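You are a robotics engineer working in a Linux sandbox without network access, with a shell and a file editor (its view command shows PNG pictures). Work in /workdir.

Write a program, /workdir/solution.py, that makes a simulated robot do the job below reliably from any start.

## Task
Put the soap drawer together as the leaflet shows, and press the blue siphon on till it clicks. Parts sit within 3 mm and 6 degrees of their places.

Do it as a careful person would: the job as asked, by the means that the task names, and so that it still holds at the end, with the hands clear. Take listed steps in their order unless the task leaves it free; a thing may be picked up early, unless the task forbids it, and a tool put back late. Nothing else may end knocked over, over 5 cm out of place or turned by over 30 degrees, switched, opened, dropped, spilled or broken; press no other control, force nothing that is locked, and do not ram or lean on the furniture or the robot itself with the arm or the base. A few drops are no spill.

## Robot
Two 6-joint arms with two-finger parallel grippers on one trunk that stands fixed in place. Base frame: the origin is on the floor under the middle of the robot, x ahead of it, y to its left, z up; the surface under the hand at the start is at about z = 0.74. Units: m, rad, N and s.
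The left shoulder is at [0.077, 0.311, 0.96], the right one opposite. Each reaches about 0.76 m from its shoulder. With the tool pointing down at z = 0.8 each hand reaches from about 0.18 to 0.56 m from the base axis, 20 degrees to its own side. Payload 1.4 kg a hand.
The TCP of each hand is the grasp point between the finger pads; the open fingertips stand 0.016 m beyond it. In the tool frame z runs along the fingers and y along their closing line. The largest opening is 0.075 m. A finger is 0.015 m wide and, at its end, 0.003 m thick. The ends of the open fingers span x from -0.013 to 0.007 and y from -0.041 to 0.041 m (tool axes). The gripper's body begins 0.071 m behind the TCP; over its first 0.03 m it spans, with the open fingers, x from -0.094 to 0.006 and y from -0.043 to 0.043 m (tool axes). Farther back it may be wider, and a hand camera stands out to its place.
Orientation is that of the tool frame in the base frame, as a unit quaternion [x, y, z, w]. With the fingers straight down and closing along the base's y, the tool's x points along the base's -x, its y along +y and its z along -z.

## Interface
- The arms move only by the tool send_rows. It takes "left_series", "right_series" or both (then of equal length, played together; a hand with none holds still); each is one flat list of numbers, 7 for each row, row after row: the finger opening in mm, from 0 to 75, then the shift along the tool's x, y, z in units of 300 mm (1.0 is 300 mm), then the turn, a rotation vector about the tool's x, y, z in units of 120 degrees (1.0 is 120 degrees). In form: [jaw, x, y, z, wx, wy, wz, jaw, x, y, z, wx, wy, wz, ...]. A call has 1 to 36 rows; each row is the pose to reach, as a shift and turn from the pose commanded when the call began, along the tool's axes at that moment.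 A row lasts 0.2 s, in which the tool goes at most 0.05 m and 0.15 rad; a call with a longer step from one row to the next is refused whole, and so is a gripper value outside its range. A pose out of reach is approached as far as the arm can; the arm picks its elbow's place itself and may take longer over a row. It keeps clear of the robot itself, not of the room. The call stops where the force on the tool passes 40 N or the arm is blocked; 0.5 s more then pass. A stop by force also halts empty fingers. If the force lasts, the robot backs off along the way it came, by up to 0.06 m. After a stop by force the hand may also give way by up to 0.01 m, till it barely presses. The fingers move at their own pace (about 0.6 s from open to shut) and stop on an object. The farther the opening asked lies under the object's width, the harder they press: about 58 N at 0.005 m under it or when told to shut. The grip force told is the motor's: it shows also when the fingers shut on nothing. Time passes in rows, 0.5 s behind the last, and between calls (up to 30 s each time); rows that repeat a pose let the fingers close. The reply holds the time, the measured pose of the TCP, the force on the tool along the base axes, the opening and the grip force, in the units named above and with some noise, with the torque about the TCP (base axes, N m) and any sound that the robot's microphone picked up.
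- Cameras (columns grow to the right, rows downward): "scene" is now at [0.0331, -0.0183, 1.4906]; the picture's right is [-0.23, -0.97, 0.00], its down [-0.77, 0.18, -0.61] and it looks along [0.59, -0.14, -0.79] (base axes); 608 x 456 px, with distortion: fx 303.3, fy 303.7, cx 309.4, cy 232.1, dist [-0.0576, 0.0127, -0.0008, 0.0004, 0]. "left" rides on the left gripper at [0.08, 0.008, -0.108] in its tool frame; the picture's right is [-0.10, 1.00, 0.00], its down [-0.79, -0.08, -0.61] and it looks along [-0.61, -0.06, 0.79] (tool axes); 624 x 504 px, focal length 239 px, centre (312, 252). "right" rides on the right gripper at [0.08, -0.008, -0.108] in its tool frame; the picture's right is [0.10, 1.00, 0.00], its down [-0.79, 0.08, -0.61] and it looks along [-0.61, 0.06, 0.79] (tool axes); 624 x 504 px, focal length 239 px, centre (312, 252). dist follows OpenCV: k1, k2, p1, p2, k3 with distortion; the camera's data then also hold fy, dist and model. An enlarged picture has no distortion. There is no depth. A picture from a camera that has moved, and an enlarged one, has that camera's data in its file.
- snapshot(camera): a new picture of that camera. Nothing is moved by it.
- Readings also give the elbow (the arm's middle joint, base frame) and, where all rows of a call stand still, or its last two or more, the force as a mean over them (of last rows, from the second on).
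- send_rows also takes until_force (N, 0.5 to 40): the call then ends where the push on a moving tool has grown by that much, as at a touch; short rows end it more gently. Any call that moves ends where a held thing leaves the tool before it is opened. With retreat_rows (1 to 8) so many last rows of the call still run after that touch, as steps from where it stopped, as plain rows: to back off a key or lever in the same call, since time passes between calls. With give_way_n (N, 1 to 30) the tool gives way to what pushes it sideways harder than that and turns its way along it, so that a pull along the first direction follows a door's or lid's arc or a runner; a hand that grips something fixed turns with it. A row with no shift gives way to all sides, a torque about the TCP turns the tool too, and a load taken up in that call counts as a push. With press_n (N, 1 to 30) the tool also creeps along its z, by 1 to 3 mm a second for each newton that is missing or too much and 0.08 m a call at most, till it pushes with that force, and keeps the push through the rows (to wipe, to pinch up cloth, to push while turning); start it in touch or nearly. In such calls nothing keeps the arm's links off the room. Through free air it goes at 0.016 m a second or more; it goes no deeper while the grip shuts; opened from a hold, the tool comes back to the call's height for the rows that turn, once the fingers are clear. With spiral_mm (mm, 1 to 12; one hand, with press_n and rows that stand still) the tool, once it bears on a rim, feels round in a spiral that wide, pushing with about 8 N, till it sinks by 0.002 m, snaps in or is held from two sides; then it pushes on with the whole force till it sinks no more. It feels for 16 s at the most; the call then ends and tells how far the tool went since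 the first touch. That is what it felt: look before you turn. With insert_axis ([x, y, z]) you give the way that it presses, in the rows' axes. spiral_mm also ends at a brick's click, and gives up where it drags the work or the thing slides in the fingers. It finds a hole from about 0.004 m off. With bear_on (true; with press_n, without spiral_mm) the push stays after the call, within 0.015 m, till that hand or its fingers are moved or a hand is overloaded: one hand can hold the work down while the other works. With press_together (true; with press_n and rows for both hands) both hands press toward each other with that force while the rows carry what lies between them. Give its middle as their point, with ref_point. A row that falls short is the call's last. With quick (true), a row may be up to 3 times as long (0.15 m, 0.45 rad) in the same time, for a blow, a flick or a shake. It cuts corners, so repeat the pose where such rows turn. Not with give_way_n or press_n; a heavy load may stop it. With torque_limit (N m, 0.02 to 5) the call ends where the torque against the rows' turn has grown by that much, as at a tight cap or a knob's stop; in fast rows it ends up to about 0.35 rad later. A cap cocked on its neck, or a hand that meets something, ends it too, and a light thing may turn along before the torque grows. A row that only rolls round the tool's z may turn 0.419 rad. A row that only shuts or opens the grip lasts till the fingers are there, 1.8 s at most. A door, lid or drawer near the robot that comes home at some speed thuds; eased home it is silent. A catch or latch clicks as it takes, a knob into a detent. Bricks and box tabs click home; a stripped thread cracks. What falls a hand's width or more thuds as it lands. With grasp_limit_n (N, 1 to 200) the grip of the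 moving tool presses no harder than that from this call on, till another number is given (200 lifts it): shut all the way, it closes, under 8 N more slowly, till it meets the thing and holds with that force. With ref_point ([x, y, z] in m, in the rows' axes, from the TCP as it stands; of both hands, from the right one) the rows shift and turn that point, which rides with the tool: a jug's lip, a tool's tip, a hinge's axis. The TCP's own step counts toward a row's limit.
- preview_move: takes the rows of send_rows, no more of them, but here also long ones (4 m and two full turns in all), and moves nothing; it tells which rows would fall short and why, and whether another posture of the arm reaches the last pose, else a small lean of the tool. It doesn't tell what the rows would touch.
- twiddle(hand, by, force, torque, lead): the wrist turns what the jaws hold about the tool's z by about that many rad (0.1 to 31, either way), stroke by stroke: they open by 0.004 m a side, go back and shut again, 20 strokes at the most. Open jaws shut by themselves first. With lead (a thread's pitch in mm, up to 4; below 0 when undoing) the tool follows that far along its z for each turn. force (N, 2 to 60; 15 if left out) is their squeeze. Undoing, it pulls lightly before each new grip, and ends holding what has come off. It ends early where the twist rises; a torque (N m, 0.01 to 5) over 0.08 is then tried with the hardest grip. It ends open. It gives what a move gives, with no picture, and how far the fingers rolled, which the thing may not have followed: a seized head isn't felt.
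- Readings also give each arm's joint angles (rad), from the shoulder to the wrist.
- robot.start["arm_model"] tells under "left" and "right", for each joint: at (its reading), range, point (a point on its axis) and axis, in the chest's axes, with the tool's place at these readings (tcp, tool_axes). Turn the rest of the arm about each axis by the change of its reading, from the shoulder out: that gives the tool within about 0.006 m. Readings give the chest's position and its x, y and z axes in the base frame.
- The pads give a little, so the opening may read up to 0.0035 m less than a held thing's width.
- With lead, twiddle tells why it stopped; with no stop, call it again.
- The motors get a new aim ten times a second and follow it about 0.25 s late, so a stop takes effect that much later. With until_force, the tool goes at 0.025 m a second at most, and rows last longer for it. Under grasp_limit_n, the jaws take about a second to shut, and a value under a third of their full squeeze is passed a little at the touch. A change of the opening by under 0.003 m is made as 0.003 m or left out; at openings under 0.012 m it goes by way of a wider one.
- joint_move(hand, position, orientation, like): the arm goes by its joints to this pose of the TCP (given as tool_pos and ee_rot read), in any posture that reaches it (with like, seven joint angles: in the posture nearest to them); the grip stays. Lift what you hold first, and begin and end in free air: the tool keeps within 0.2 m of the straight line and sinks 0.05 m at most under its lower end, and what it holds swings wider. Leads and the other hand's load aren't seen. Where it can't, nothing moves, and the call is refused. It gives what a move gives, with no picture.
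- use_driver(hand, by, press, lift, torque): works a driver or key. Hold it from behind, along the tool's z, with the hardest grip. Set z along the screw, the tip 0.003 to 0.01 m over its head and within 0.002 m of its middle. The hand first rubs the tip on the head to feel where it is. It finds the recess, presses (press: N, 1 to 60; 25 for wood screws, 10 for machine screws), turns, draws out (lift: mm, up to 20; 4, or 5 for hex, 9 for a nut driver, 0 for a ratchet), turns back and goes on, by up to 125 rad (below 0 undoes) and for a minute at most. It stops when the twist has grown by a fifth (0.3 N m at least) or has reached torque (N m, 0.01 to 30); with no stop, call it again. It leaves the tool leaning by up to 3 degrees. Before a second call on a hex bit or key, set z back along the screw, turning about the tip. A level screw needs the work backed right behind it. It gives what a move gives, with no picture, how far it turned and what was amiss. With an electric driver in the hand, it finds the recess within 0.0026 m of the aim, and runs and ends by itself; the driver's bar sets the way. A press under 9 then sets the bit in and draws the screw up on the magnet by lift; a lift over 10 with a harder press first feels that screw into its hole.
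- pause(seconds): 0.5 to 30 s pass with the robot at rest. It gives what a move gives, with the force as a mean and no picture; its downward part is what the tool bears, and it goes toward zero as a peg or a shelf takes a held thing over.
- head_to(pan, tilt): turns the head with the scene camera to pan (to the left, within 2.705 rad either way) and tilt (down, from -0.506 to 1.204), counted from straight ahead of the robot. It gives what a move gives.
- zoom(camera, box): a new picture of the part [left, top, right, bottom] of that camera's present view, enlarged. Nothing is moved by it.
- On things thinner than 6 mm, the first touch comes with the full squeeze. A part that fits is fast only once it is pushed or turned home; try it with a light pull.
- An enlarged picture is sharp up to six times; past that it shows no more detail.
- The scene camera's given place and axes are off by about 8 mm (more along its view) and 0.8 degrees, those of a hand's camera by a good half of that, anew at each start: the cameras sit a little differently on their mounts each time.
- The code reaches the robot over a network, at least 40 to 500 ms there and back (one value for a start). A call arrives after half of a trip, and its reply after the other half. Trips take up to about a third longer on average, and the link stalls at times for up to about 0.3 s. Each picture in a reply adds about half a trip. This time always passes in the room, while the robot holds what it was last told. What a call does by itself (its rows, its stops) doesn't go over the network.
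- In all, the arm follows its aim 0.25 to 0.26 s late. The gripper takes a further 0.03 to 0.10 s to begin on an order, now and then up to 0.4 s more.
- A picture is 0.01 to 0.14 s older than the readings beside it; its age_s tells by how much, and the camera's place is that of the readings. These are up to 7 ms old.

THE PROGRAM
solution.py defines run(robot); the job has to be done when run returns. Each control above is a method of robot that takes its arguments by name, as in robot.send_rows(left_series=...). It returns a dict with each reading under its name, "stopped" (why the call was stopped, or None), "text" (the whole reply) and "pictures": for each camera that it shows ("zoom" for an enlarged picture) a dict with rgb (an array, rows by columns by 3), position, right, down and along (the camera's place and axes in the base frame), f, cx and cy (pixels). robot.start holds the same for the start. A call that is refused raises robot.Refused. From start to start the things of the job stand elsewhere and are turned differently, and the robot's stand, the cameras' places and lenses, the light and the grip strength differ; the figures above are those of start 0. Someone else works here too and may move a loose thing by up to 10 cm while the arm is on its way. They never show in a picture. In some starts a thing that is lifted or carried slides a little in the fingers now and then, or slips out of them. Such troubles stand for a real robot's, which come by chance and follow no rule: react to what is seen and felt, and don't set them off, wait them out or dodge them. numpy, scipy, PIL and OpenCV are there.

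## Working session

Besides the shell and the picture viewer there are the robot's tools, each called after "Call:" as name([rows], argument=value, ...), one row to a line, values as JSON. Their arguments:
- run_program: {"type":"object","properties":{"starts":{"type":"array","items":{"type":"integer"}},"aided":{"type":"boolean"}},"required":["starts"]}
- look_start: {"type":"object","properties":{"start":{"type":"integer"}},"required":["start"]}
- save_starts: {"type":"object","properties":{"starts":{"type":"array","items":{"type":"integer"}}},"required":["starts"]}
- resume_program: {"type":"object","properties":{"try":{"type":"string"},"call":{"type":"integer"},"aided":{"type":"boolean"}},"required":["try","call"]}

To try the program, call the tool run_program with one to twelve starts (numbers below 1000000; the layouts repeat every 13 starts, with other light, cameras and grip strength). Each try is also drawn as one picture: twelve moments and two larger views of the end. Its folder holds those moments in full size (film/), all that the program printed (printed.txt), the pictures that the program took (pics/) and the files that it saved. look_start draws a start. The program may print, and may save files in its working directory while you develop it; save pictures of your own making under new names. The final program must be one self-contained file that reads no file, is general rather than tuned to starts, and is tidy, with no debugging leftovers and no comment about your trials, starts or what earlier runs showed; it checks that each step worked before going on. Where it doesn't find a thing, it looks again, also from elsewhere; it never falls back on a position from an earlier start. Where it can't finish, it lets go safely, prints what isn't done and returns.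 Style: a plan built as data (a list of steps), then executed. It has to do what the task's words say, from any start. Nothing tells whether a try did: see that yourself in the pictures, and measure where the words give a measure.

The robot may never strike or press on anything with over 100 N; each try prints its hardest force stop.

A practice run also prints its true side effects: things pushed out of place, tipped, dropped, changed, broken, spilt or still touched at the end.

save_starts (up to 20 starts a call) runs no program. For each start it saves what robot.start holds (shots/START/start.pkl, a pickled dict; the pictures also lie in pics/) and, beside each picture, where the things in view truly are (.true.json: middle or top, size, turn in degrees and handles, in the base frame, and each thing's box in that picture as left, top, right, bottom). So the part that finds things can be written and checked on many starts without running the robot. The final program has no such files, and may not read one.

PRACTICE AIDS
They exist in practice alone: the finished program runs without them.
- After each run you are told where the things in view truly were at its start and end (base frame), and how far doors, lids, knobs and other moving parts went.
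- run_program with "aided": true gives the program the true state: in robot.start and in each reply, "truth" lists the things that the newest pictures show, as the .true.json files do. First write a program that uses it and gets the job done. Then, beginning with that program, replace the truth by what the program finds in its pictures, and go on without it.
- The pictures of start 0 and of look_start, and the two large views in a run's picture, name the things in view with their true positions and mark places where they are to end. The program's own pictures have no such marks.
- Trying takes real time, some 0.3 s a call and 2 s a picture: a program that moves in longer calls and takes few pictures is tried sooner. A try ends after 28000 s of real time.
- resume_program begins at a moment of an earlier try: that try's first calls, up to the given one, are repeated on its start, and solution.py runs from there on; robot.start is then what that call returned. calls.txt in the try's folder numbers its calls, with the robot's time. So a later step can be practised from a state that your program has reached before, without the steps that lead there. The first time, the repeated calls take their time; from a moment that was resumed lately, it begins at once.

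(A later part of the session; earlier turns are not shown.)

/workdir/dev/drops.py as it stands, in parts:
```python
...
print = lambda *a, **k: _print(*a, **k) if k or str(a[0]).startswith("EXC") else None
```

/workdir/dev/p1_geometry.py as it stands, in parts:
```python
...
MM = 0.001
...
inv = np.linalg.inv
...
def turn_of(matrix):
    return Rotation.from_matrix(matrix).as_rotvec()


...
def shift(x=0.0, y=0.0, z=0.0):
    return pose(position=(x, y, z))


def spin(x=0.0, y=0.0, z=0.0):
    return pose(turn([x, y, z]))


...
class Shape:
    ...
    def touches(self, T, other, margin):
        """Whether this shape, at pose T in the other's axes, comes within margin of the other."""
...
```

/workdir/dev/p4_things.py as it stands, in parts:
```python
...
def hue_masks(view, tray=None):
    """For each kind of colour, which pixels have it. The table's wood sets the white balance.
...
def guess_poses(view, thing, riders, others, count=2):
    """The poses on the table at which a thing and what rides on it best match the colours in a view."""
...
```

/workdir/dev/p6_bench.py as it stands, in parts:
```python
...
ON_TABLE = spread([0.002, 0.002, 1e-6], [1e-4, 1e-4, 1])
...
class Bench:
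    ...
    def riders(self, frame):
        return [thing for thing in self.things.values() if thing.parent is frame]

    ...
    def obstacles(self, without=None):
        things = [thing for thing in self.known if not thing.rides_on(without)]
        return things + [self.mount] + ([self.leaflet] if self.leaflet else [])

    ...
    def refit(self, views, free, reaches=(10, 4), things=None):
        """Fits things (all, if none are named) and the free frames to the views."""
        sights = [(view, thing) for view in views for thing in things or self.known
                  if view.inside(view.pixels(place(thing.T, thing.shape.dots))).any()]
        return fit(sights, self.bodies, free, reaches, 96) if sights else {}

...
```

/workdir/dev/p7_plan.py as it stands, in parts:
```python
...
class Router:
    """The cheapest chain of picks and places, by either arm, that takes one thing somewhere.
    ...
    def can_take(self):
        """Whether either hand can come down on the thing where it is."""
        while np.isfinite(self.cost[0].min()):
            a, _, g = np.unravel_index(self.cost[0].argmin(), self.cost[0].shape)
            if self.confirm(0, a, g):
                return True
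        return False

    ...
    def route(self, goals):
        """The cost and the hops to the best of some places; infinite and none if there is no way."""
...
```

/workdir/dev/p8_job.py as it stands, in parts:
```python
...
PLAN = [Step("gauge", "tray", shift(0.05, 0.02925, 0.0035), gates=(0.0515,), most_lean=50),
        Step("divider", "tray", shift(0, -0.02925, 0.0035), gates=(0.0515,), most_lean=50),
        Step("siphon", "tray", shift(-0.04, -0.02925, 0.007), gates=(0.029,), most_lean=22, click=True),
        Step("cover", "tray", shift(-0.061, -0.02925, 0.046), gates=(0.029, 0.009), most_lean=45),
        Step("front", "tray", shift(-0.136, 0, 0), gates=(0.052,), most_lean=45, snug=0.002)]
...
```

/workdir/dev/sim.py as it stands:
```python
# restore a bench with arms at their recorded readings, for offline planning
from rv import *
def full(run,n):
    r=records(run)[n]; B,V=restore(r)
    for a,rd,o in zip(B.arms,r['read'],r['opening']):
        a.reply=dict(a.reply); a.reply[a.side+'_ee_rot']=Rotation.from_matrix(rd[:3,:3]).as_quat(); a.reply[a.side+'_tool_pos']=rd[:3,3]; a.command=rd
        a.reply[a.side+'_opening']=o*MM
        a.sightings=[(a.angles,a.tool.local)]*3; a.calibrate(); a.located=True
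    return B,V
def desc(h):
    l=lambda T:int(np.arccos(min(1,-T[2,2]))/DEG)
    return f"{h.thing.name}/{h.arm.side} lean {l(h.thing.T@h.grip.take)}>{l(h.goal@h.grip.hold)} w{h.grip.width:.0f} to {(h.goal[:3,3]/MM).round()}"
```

View /tmp/a.png

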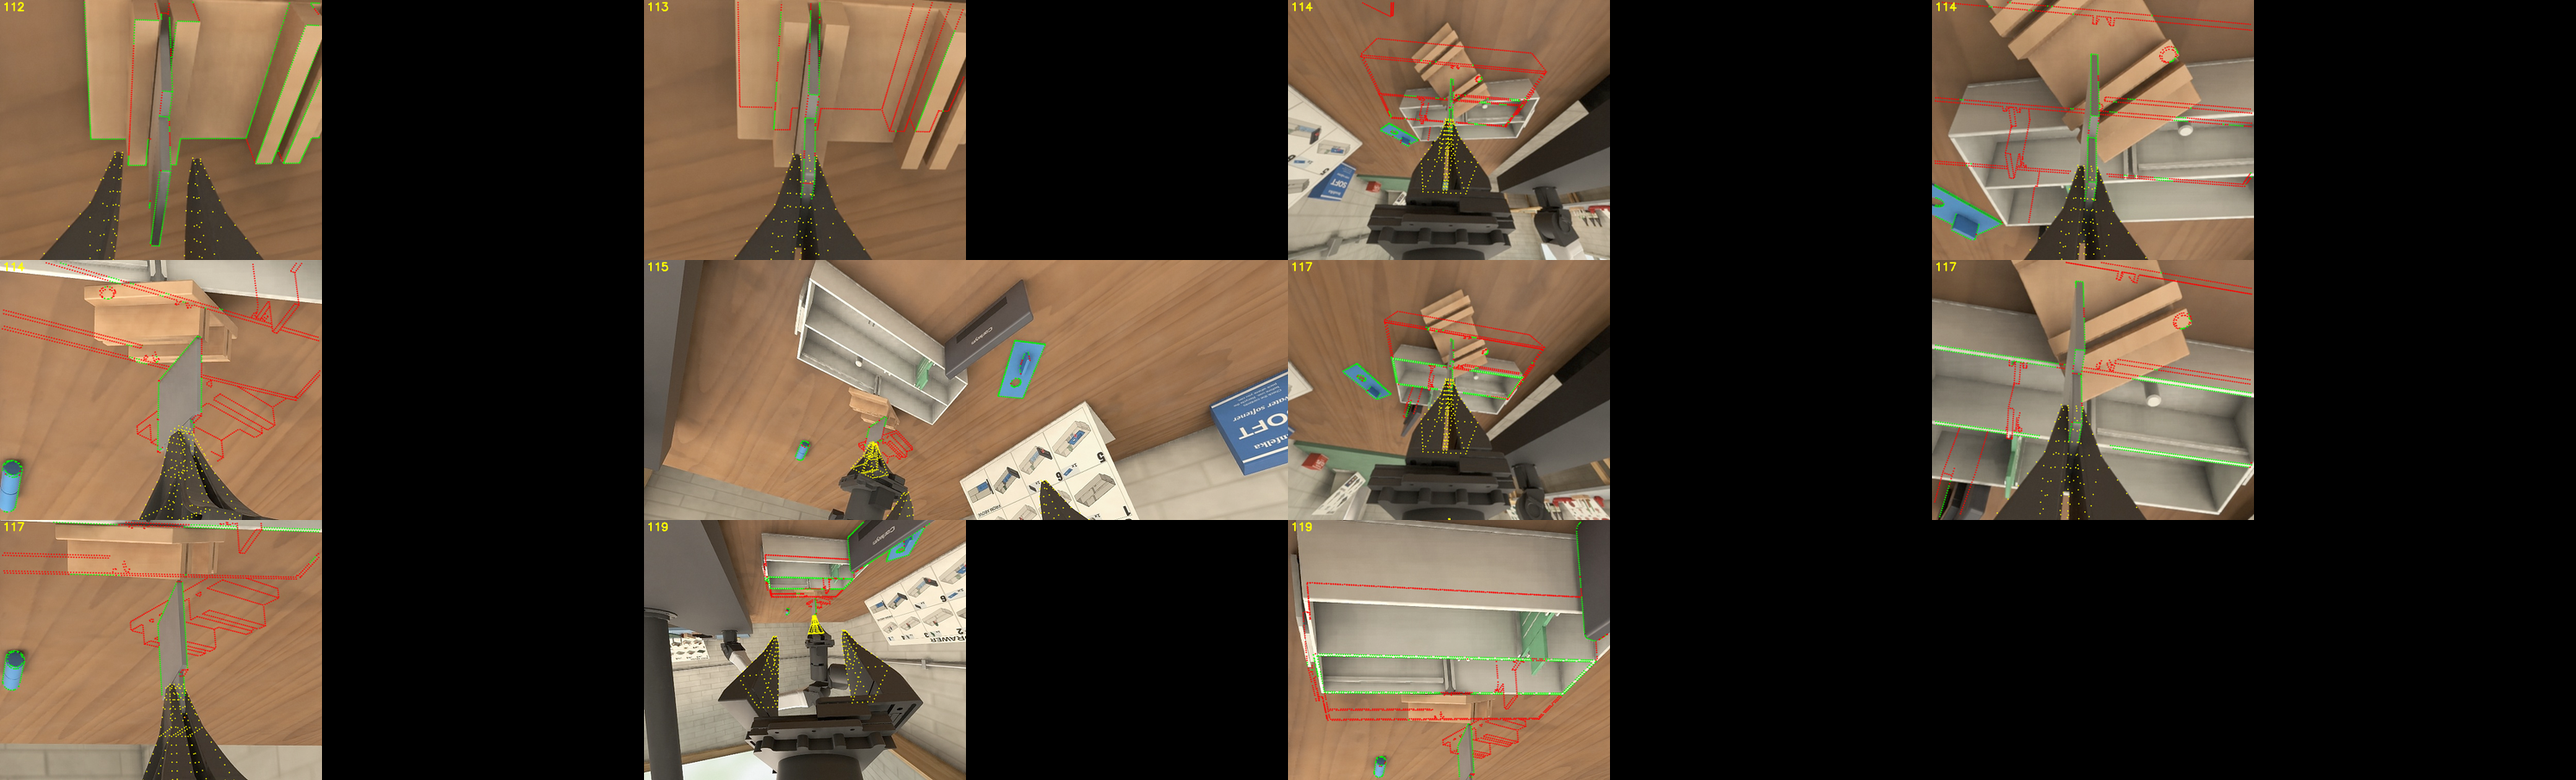

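```bash
cd /workdir/runs; sed -n '/close_on.*w36 block/,/FOUND/p' 029_start116/log.txt | head -48 | cut -c1-190
```

```text
close_on c351 t572 divider/right lean 39>50 w36 block from [ 325. -188.  742.] to [ 501. -268.  748.]
  look#84 c354 r tool[3.4 0.4 0.1 0.4 0.1 0.3] tr0.72/254 bl0.66/263 di0.80/417
  look#85 c356 r tool[-0.0 0.0 0.4 0.2 -0.1 0.0] tr0.17/16 di0.78/320
  look#86 c358 r tool[0.1 -0.1 0.3 0.0 -0.2 -0.0] tr0.17/35 di0.78/320 LOST tray
   send c359 r n3 jaw49.5 read-cmd[0.0 1.0 2.0 0.6 0.2 -0.1] F[-2.3 -2.4  8.4]
   send c360 r n2 jaw34.8 read-cmd[0.1 1.6 2.2 0.7 0.1 -0.1] F[-0.4 -0.7  4.6]
  look#87 c362 r tool[0.0 -0.0 -0.0 -0.0 0.0 -0.0] di0.62/320 slid[-1.6 -0.1 1.6 0.1 -0.1 -0.3]
thread c362 t597 
  look#88 c366 r tool[-1.3 0.5 1.7 -0.6 -1.9 0.1] tr0.36/15 bl0.74/658 di0.94/279 slid[-0.2 0.0 0.8 0.1 0.1 0.0]
  look#89 c369 r tool[-0.9 1.1 0.3 0.2 0.2 0.2] bl0.65/502 di0.92/197 slid[-1.8 -0.0 -1.3 -0.1 -1.8 0.1]
  look#90 c372 r tool[-0.0 0.0 0.0 0.1 0.1 0.1] bl0.62/385 di0.93/194 slid[-1.6 0.1 -1.9 -0.0 -2.0 0.0]
  look#91 c375 r tool[0.1 -0.1 -0.3 0.2 0.2 0.2] bl0.66/376 di0.93/191 slid[-1.4 0.0 -1.9 0.0 -1.8 -0.1]
   send c376 r n5 jaw34.8 read-cmd[1.9 -0.9 7.6 -1.2 -1.1 -0.1] F[-0.6  0.4  4.9]
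  look#92 c378 r tool[0.0 -0.1 0.8 -0.1 -0.0 0.0] bl0.67/409 di0.70/180 slid[0.7 -0.0 0.7 0.1 0.4 -0.0]
  look#93 c381 r tool[-0.6 0.8 -1.2 0.2 0.2 0.0] bl0.70/355 di0.94/185 slid[-0.9 0.0 -1.2 -0.0 -1.2 -0.0]
  look#94 c384 r tool[0.2 -0.3 0.1 0.1 0.1 -0.0] bl0.72/349 di0.95/185 slid[-1.6 -0.0 -2.6 0.0 -2.3 -0.0]
  look#95 c387 r tool[-0.1 0.1 0.1 0.2 0.2 0.2] bl0.73/344 di0.94/181 slid[-1.1 -0.0 -1.5 -0.1 -1.6 0.1]
   send c388 r n5 jaw34.8 read-cmd[1.9 -0.5 6.5 -1.3 -1.1 -0.0] F[-1.3 -0.6  3.5]
  look#96 c390 r tool[-0.2 0.3 0.2 0.0 0.1 0.0] bl0.83/245 di0.94/171 slid[-0.4 0.0 -0.7 0.0 -0.7 -0.0]
  look#97 c393 r tool[-0.0 0.3 -0.1 0.1 0.1 0.0] bl0.82/291 di0.92/175 slid[-1.2 -0.0 -1.7 -0.1 -1.7 0.0]
  look#98 c396 r tool[0.5 -0.0 -0.4 0.1 -0.1 0.0] bl0.81/258 di0.93/173 slid[-1.1 -0.0 -2.9 0.0 -2.3 0.0]
  look#99 c399 r tool[-0.1 -0.1 0.3 -0.0 0.1 0.1] bl0.79/228 di0.91/169 slid[-1.2 -0.0 -2.0 0.0 -2.0 -0.0]
   send c400 r n5 jaw34.8 read-cmd[0.5 0.5 -2.2 0.6 0.3 0.1] F[-1.   0.2  2.1]
  look#100 c402 r tool[0.1 0.0 -0.3 -0.0 0.0 -0.0] bl0.96/150 di0.82/151 slid[0.2 -0.0 0.3 0.1 0.3 -0.0]
push_home c402 t650 
   send c403 r n4 jaw34.8 read-cmd[0.6 0.1 1.3 -0.0 0.2 -0.3] F[ 0.  -1.6  1.8]
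  look#101 c405 r tool[0.1 -0.2 0.3 -0.1 -0.0 0.1] bl0.96/148 di0.86/151 slid[0.2 0.0 0.3 0.1 0.3 -0.0]
   send c406 r n2 jaw49.7 read-cmd[0.5 -0.2 -0.5 -0.1 0.3 -0.2] F[0.4 0.  1.1]
  look#102 c409 r tool[-0.0 -0.4 -1.0 -0.1 0.2 -0.1] bl0.77/414 di0.12/182 LOST divider
  table#103 c418 known ['tr', 'bl', 'ga', 'co', 'si']
  search divider False 
  search front False 
  table#104 c426 known ['tr', 'bl', 'ga', 'co', 'si']
  search divider False 
  search front [572,312,779] up[0.0,0.0,1.0] 
  table#105 c437 known ['tr', 'bl', 'ga', 'co', 'fr', 'si']
FOUND divider [520,-303,755] up[-0.9,-0.0,0.4] slant #106
close_on c477 t755 divider/right lean 44>45 w36 block from [ 519. -384.  741.] to [ 501. -269.  748.]
  look#115 c480 r tool[-1.3 1.7 -0.1 -0.1 0.1 -0.1] bl0.72/280 di0.82/406 si0.89/100
  look#116 c482 r tool[0.0 0.2 -0.2 0.2 -0.2 0.1] bl0.71/29 di0.80/320
  look#117 c484 r tool[-0.0 0.2 0.5 -0.1 -0.1 0.0] bl0.47/34 di0.85/320
  look#118 c486 r tool[-0.0 0.0 0.1 -0.0 -0.1 0.0] bl0.47/34 di0.84/320
   send c487 r n3 jaw49.5 read-cmd[-0.2 -0.1 2.4 -0.4 0.4 0.1] F[-5.6  2.3 10.3]
   send c488 r n2 jaw34.8 read-cmd[4.5 -0.0 2.0 -0.2 -0.8 0.0] F[-0.6  2.7  5.5]
  look#119 c490 r tool[-0.1 0.1 -0.7 0.0 0.0 0.0] bl0.49/19 di0.74/320 slid[-0.7 -0.3 0.1 -0.4 -0.1 0.2]
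thread c490 t784 
  look#120 c495 r tool[-1.4 2.2 1.7 -0.7 -0.9 -0.1] bl0.69/666 di0.94/279 slid[-4.6 0.2 0.2 0.3 -3.2 0.3]
  look#121 c498 r tool[-1.0 0.7 -0.2 0.3 0.3 0.2] bl0.64/587 di0.95/191 slid[-1.2 0.0 -1.5 -0.0 -1.5 0.0]
```

```bash
cd /workdir/dev; python rv.py 029_start116 91 92 99 101 102 -c 5 -s 0.5
```

```text
(no output)
```

View /tmp/a.png

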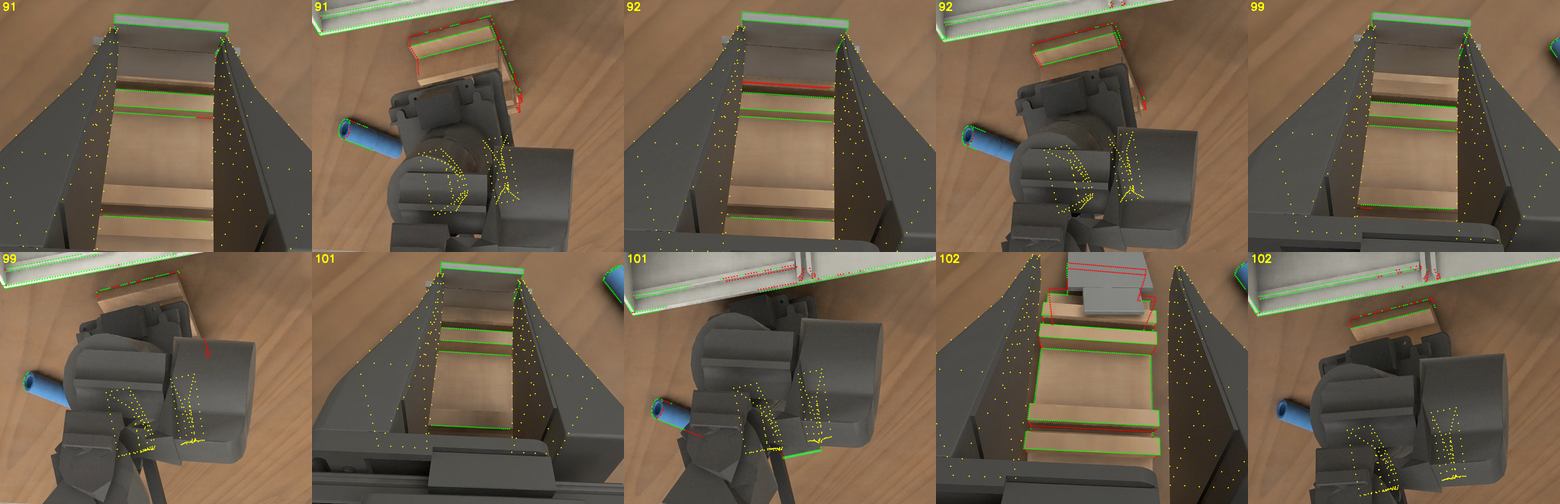

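```bash
cd /workdir/dev; cat t31.py | head -40; cat > t36.py <<'E'
from sim import *
rng=np.random.default_rng(1)
for run,n in (('029_start116',84),('029_start113',22),('029_start118',46)):
  for name,st in (('gauge',PLAN[0]),('divider',PLAN[1])):
    B,V=full(run,n); th=B.things[name]; out=[]
    oth=B.things['gauge' if name=='divider' else 'divider']
    if name=='divider': oth.parent,oth.local=B.tray,PLAN[0].seat
    else: oth.parent,oth.local=oth.berths[0]
    Router.free_slots=lambda s:[]
    while len(out)<10:
        th.parent=None; th.slanted=False
        th.local=shift(rng.uniform(.3,.58),rng.uniform(-.3,.05))@spin(z=rng.uniform(0,6.3))@th.rests[0]
        if any(th.shape.touches(inv(o.T)@th.T,o.shape,0.002) for o in B.obstacles(th)): continue
        c,h=Router(B,th,st).route([-1]); out.append(f"{c:.0f}/{len(h)}" if h else 'X' if Router(B,th).can_take() else 'x')
    print(run[-3:],name,*out,flush=True)
E
time python t36.py
```

```text
from sim import *
import re,collections,os
def state(run,pat):
    d=f'/workdir/runs/{run}'; L=open(d+'/log.txt').read(); i=re.search(pat,L).start()
    n=int(re.findall(r'#(\d+)',L[:i])[-1]); B,V=full(d,n)
    B.leaflet=Frame('leaflet',Shape([(np.vstack([box((790,860),(-300,300),[740]),box((860,930),(-300,300),[1000])]),WHITE)]),np.eye(4)); return B
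runs=sorted(os.path.basename(d) for d in glob.glob('/workdir/runs/025_*') if os.path.exists(d+'/rec.pkl'))
def kind(h):
    if h.step: return h.step.base[0]
    return 'fs'[int(abs(h.goal[2,1])>.9)] if h.thing.name in('gauge','divider') else 'u%.0f'%np.degrees(np.arccos(h.goal[2,2]))
if __name__=='__main__':
 rng=np.random.default_rng(0)
 for name,rest,pat in(('gauge',0,'close_on.*gauge'),('divider',0,'close_on.*divider'),('gauge',1,'close_on.*gauge'),('cover',1,'close_on.*cover.*tray')):
  C=collections.Counter()
  for run in runs:
    try: B=state(run,pat)
    except AttributeError: continue
    th=B.things[name]; st=[s for s in PLAN if s.part==name][0]; a=th.middle; b=(B.tray.T@st.seat)[:3,3]; k=0
    while k<4:
        p=a+(b-a)*rng.random()+rng.normal(0,.04,3); r=th.rests[rest]
        th.parent=None; th.local=shift(*p[:2])@spin(z=rng.uniform(0,6.3))@shift(*-place(r,th.shape.middle)[:2])@r
        if B.in_tray(th.middle) or not B.is_clear(th.shape,lifted(th.T,.003),B.obstacles(th),.002): continue
        k+=1; c,h=Router(B,th,st).route([-1])
        C[''.join(kind(x) for x in h) or ('aside' if Router(B,th).route(slice(1,None))[1] else 'rake')]+=1
  print(name,rest,dict(C),flush=True)
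116 gauge 17/3 16/3 17/3 16/3 17/3 17/3 16/3 17/3 17/3 16/3
116 divider 16/3 17/3 x 17/3 17/3 17/3 14/2 11/2 17/3 11/2
113 gauge 12/2 x 11/2 17/3 17/3 17/3 17/3 17/3 18/3 17/3
113 divider 12/2 18/3 18/3 18/3 20/3 x 12/2 18/3 17/3 18/3
118 gauge 16/3 11/2 11/2 16/3 11/2 18/3 17/3 x 18/3 16/3
118 divider 12/2 x x 17/3 16/3 11/2 11/2 11/2 12/2 16/3
real	0m15.678s
user	0m27.712s
sys	0m0.148s
```

```bash
cd /workdir/dev; python rv.py 029_start115 73 029_start118 81 029_start113 123 -c 4 -s 0.6; cp /tmp/a.png /tmp/b.png; python rv.py 029_start115 73 029_start118 81 -c 4 -s 0.6 -raw;  sed -n '/close_on.*divider.*RAKE/,/FOUND/p' ../runs/029_start118/log.txt | head -12 | cut -c1-190; grep 'close_on.*RAKE' ../runs/029_start118/log.txt | cut -c40-
```

```text
close_on c336 t402 divider/right lean 15>15 w0 RAKE from [421. -37. 745.] to [421. -31. 745.]
  look#84 c339 r tool[0.1 -1.5 -0.2 -0.0 0.2 0.1] tr0.85/367 bl0.75/166 di0.58/149
  look#85 c341 r tool[-0.2 0.2 -0.0 -0.0 0.0 0.0] tr0.77/46 di0.55/32
  look#86 c343 r tool[-0.1 0.0 0.2 -0.0 0.0 0.0] tr0.73/38
   send c344 r n5 jaw0.0 read-cmd[-1.1 -0.1 7.1 0.0 0.2 0.0] F[-3.2 -1.5 13.3]
   send c345 r n3 jaw0.0 read-cmd[-2.1 -4.3 7.2 -0.6 0.7 0.3] F[-3.2 -2.6 13.2]
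  table#87 c354 known ['tr', 'bl', 'ga', 'co', 'fr', 'si']
FOUND divider False #88
close_on c448 t534 divider/left lean 14>15 w0 RAKE from [421. -36. 745.] to [432. -19. 745.]
  look#105 c451 l tool[-3.1 4.9 -1.2 0.5 0.1 -0.2] tr0.85/366 di0.44/171
  look#106 c453 l tool[-0.0 0.1 0.7 -0.0 0.0 0.0] di0.48/40
  look#107 c455 l tool[0.0 0.1 0.1 0.0 0.0 -0.0] 
5>15 w0 RAKE from [421. -37. 745.] to [421. -31. 745.]
>15 w0 RAKE from [421. -36. 745.] to [432. -19. 745.]
5>14 w0 RAKE from [424. -34. 745.] to [424. -29. 745.]
5>15 w0 RAKE from [425. -34. 745.] to [425. -29. 745.]
5>15 w0 RAKE from [427. -34. 745.] to [426. -28. 745.]
6>14 w0 RAKE SLANT from [426. -32. 747.] to [434. -19. 747.]
```

View /tmp/b.png

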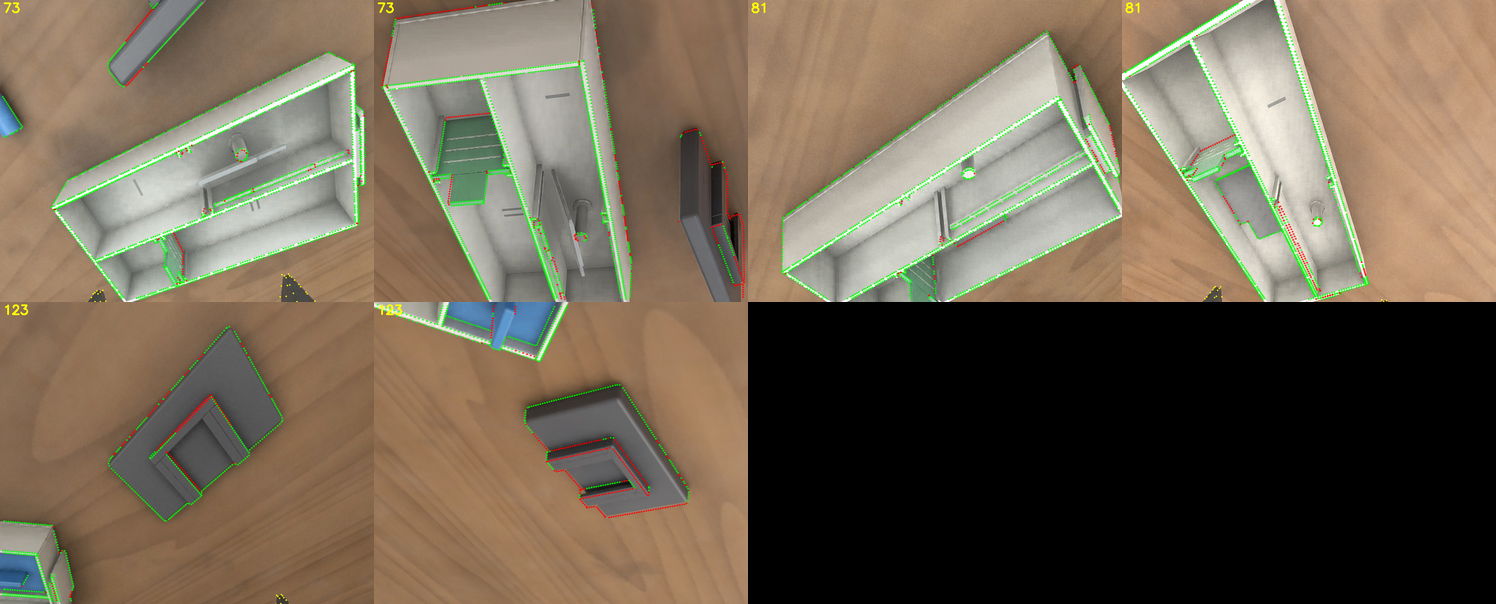

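```bash
cd /workdir/dev; cat > t37.py <<'E'
from sim import *
B,V=full('029_start117',115); th=B.tray; riders=B.riders(th)
for v in V:
  for s,T in guess_poses(v,th,riders,B.known,5):
    for F in (T,T@th.flip):
        th.local=F; m=B.refit(V,{th:2.5*ON_TABLE},(14,5),[th]+riders)
        print(round(s,2),(th.middle/MM).round(),round(np.degrees(turn_of(th.T[:3,:3])[2])),[(round(a,2),n) for a,n in m.values()]); th.local=None
cv2.imwrite('/tmp/a.png',cv2.resize(np.hstack([V[0].rgb[...,::-1],np.dstack([hue_masks(V[0])['white']*255]*3).astype(np.uint8)]),None,fx=.6,fy=.6))
E
python t37.py
```

```text
0.94 [367.  66. 767.] 12 [(np.float64(0.74), 320), (np.float64(0.64), 48)]
0.94 [368.  66. 767.] -168 [(np.float64(0.56), 320), (np.float64(0.03), 34)]
0.69 [372.  27. 767.] 149 [(np.float64(0.08), 320), (np.float64(0.01), 55)]
0.69 [365.  30. 768.] -29 [(np.float64(0.09), 320), (np.float64(0.07), 47)]
0.67 [788. 173. 767.] 97 [(np.float64(0.19), 320), (np.float64(0.14), 25)]
0.67 [787. 179. 767.] -83 [(np.float64(0.18), 320), (np.float64(0.0), 14)]
0.65 [409.  75. 767.] 12 [(np.float64(0.4), 320), (np.float64(0.07), 45)]
0.65 [414.  76. 767.] -168 [(np.float64(0.42), 320), (np.float64(0.23), 41)]
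0.6 [331.  61. 768.] 45 [(np.float64(0.09), 320), (np.float64(0.0), 63)]
0.6 [336.  67. 768.] -136 [(np.float64(0.06), 320), (np.float64(0.04), 52)]
```

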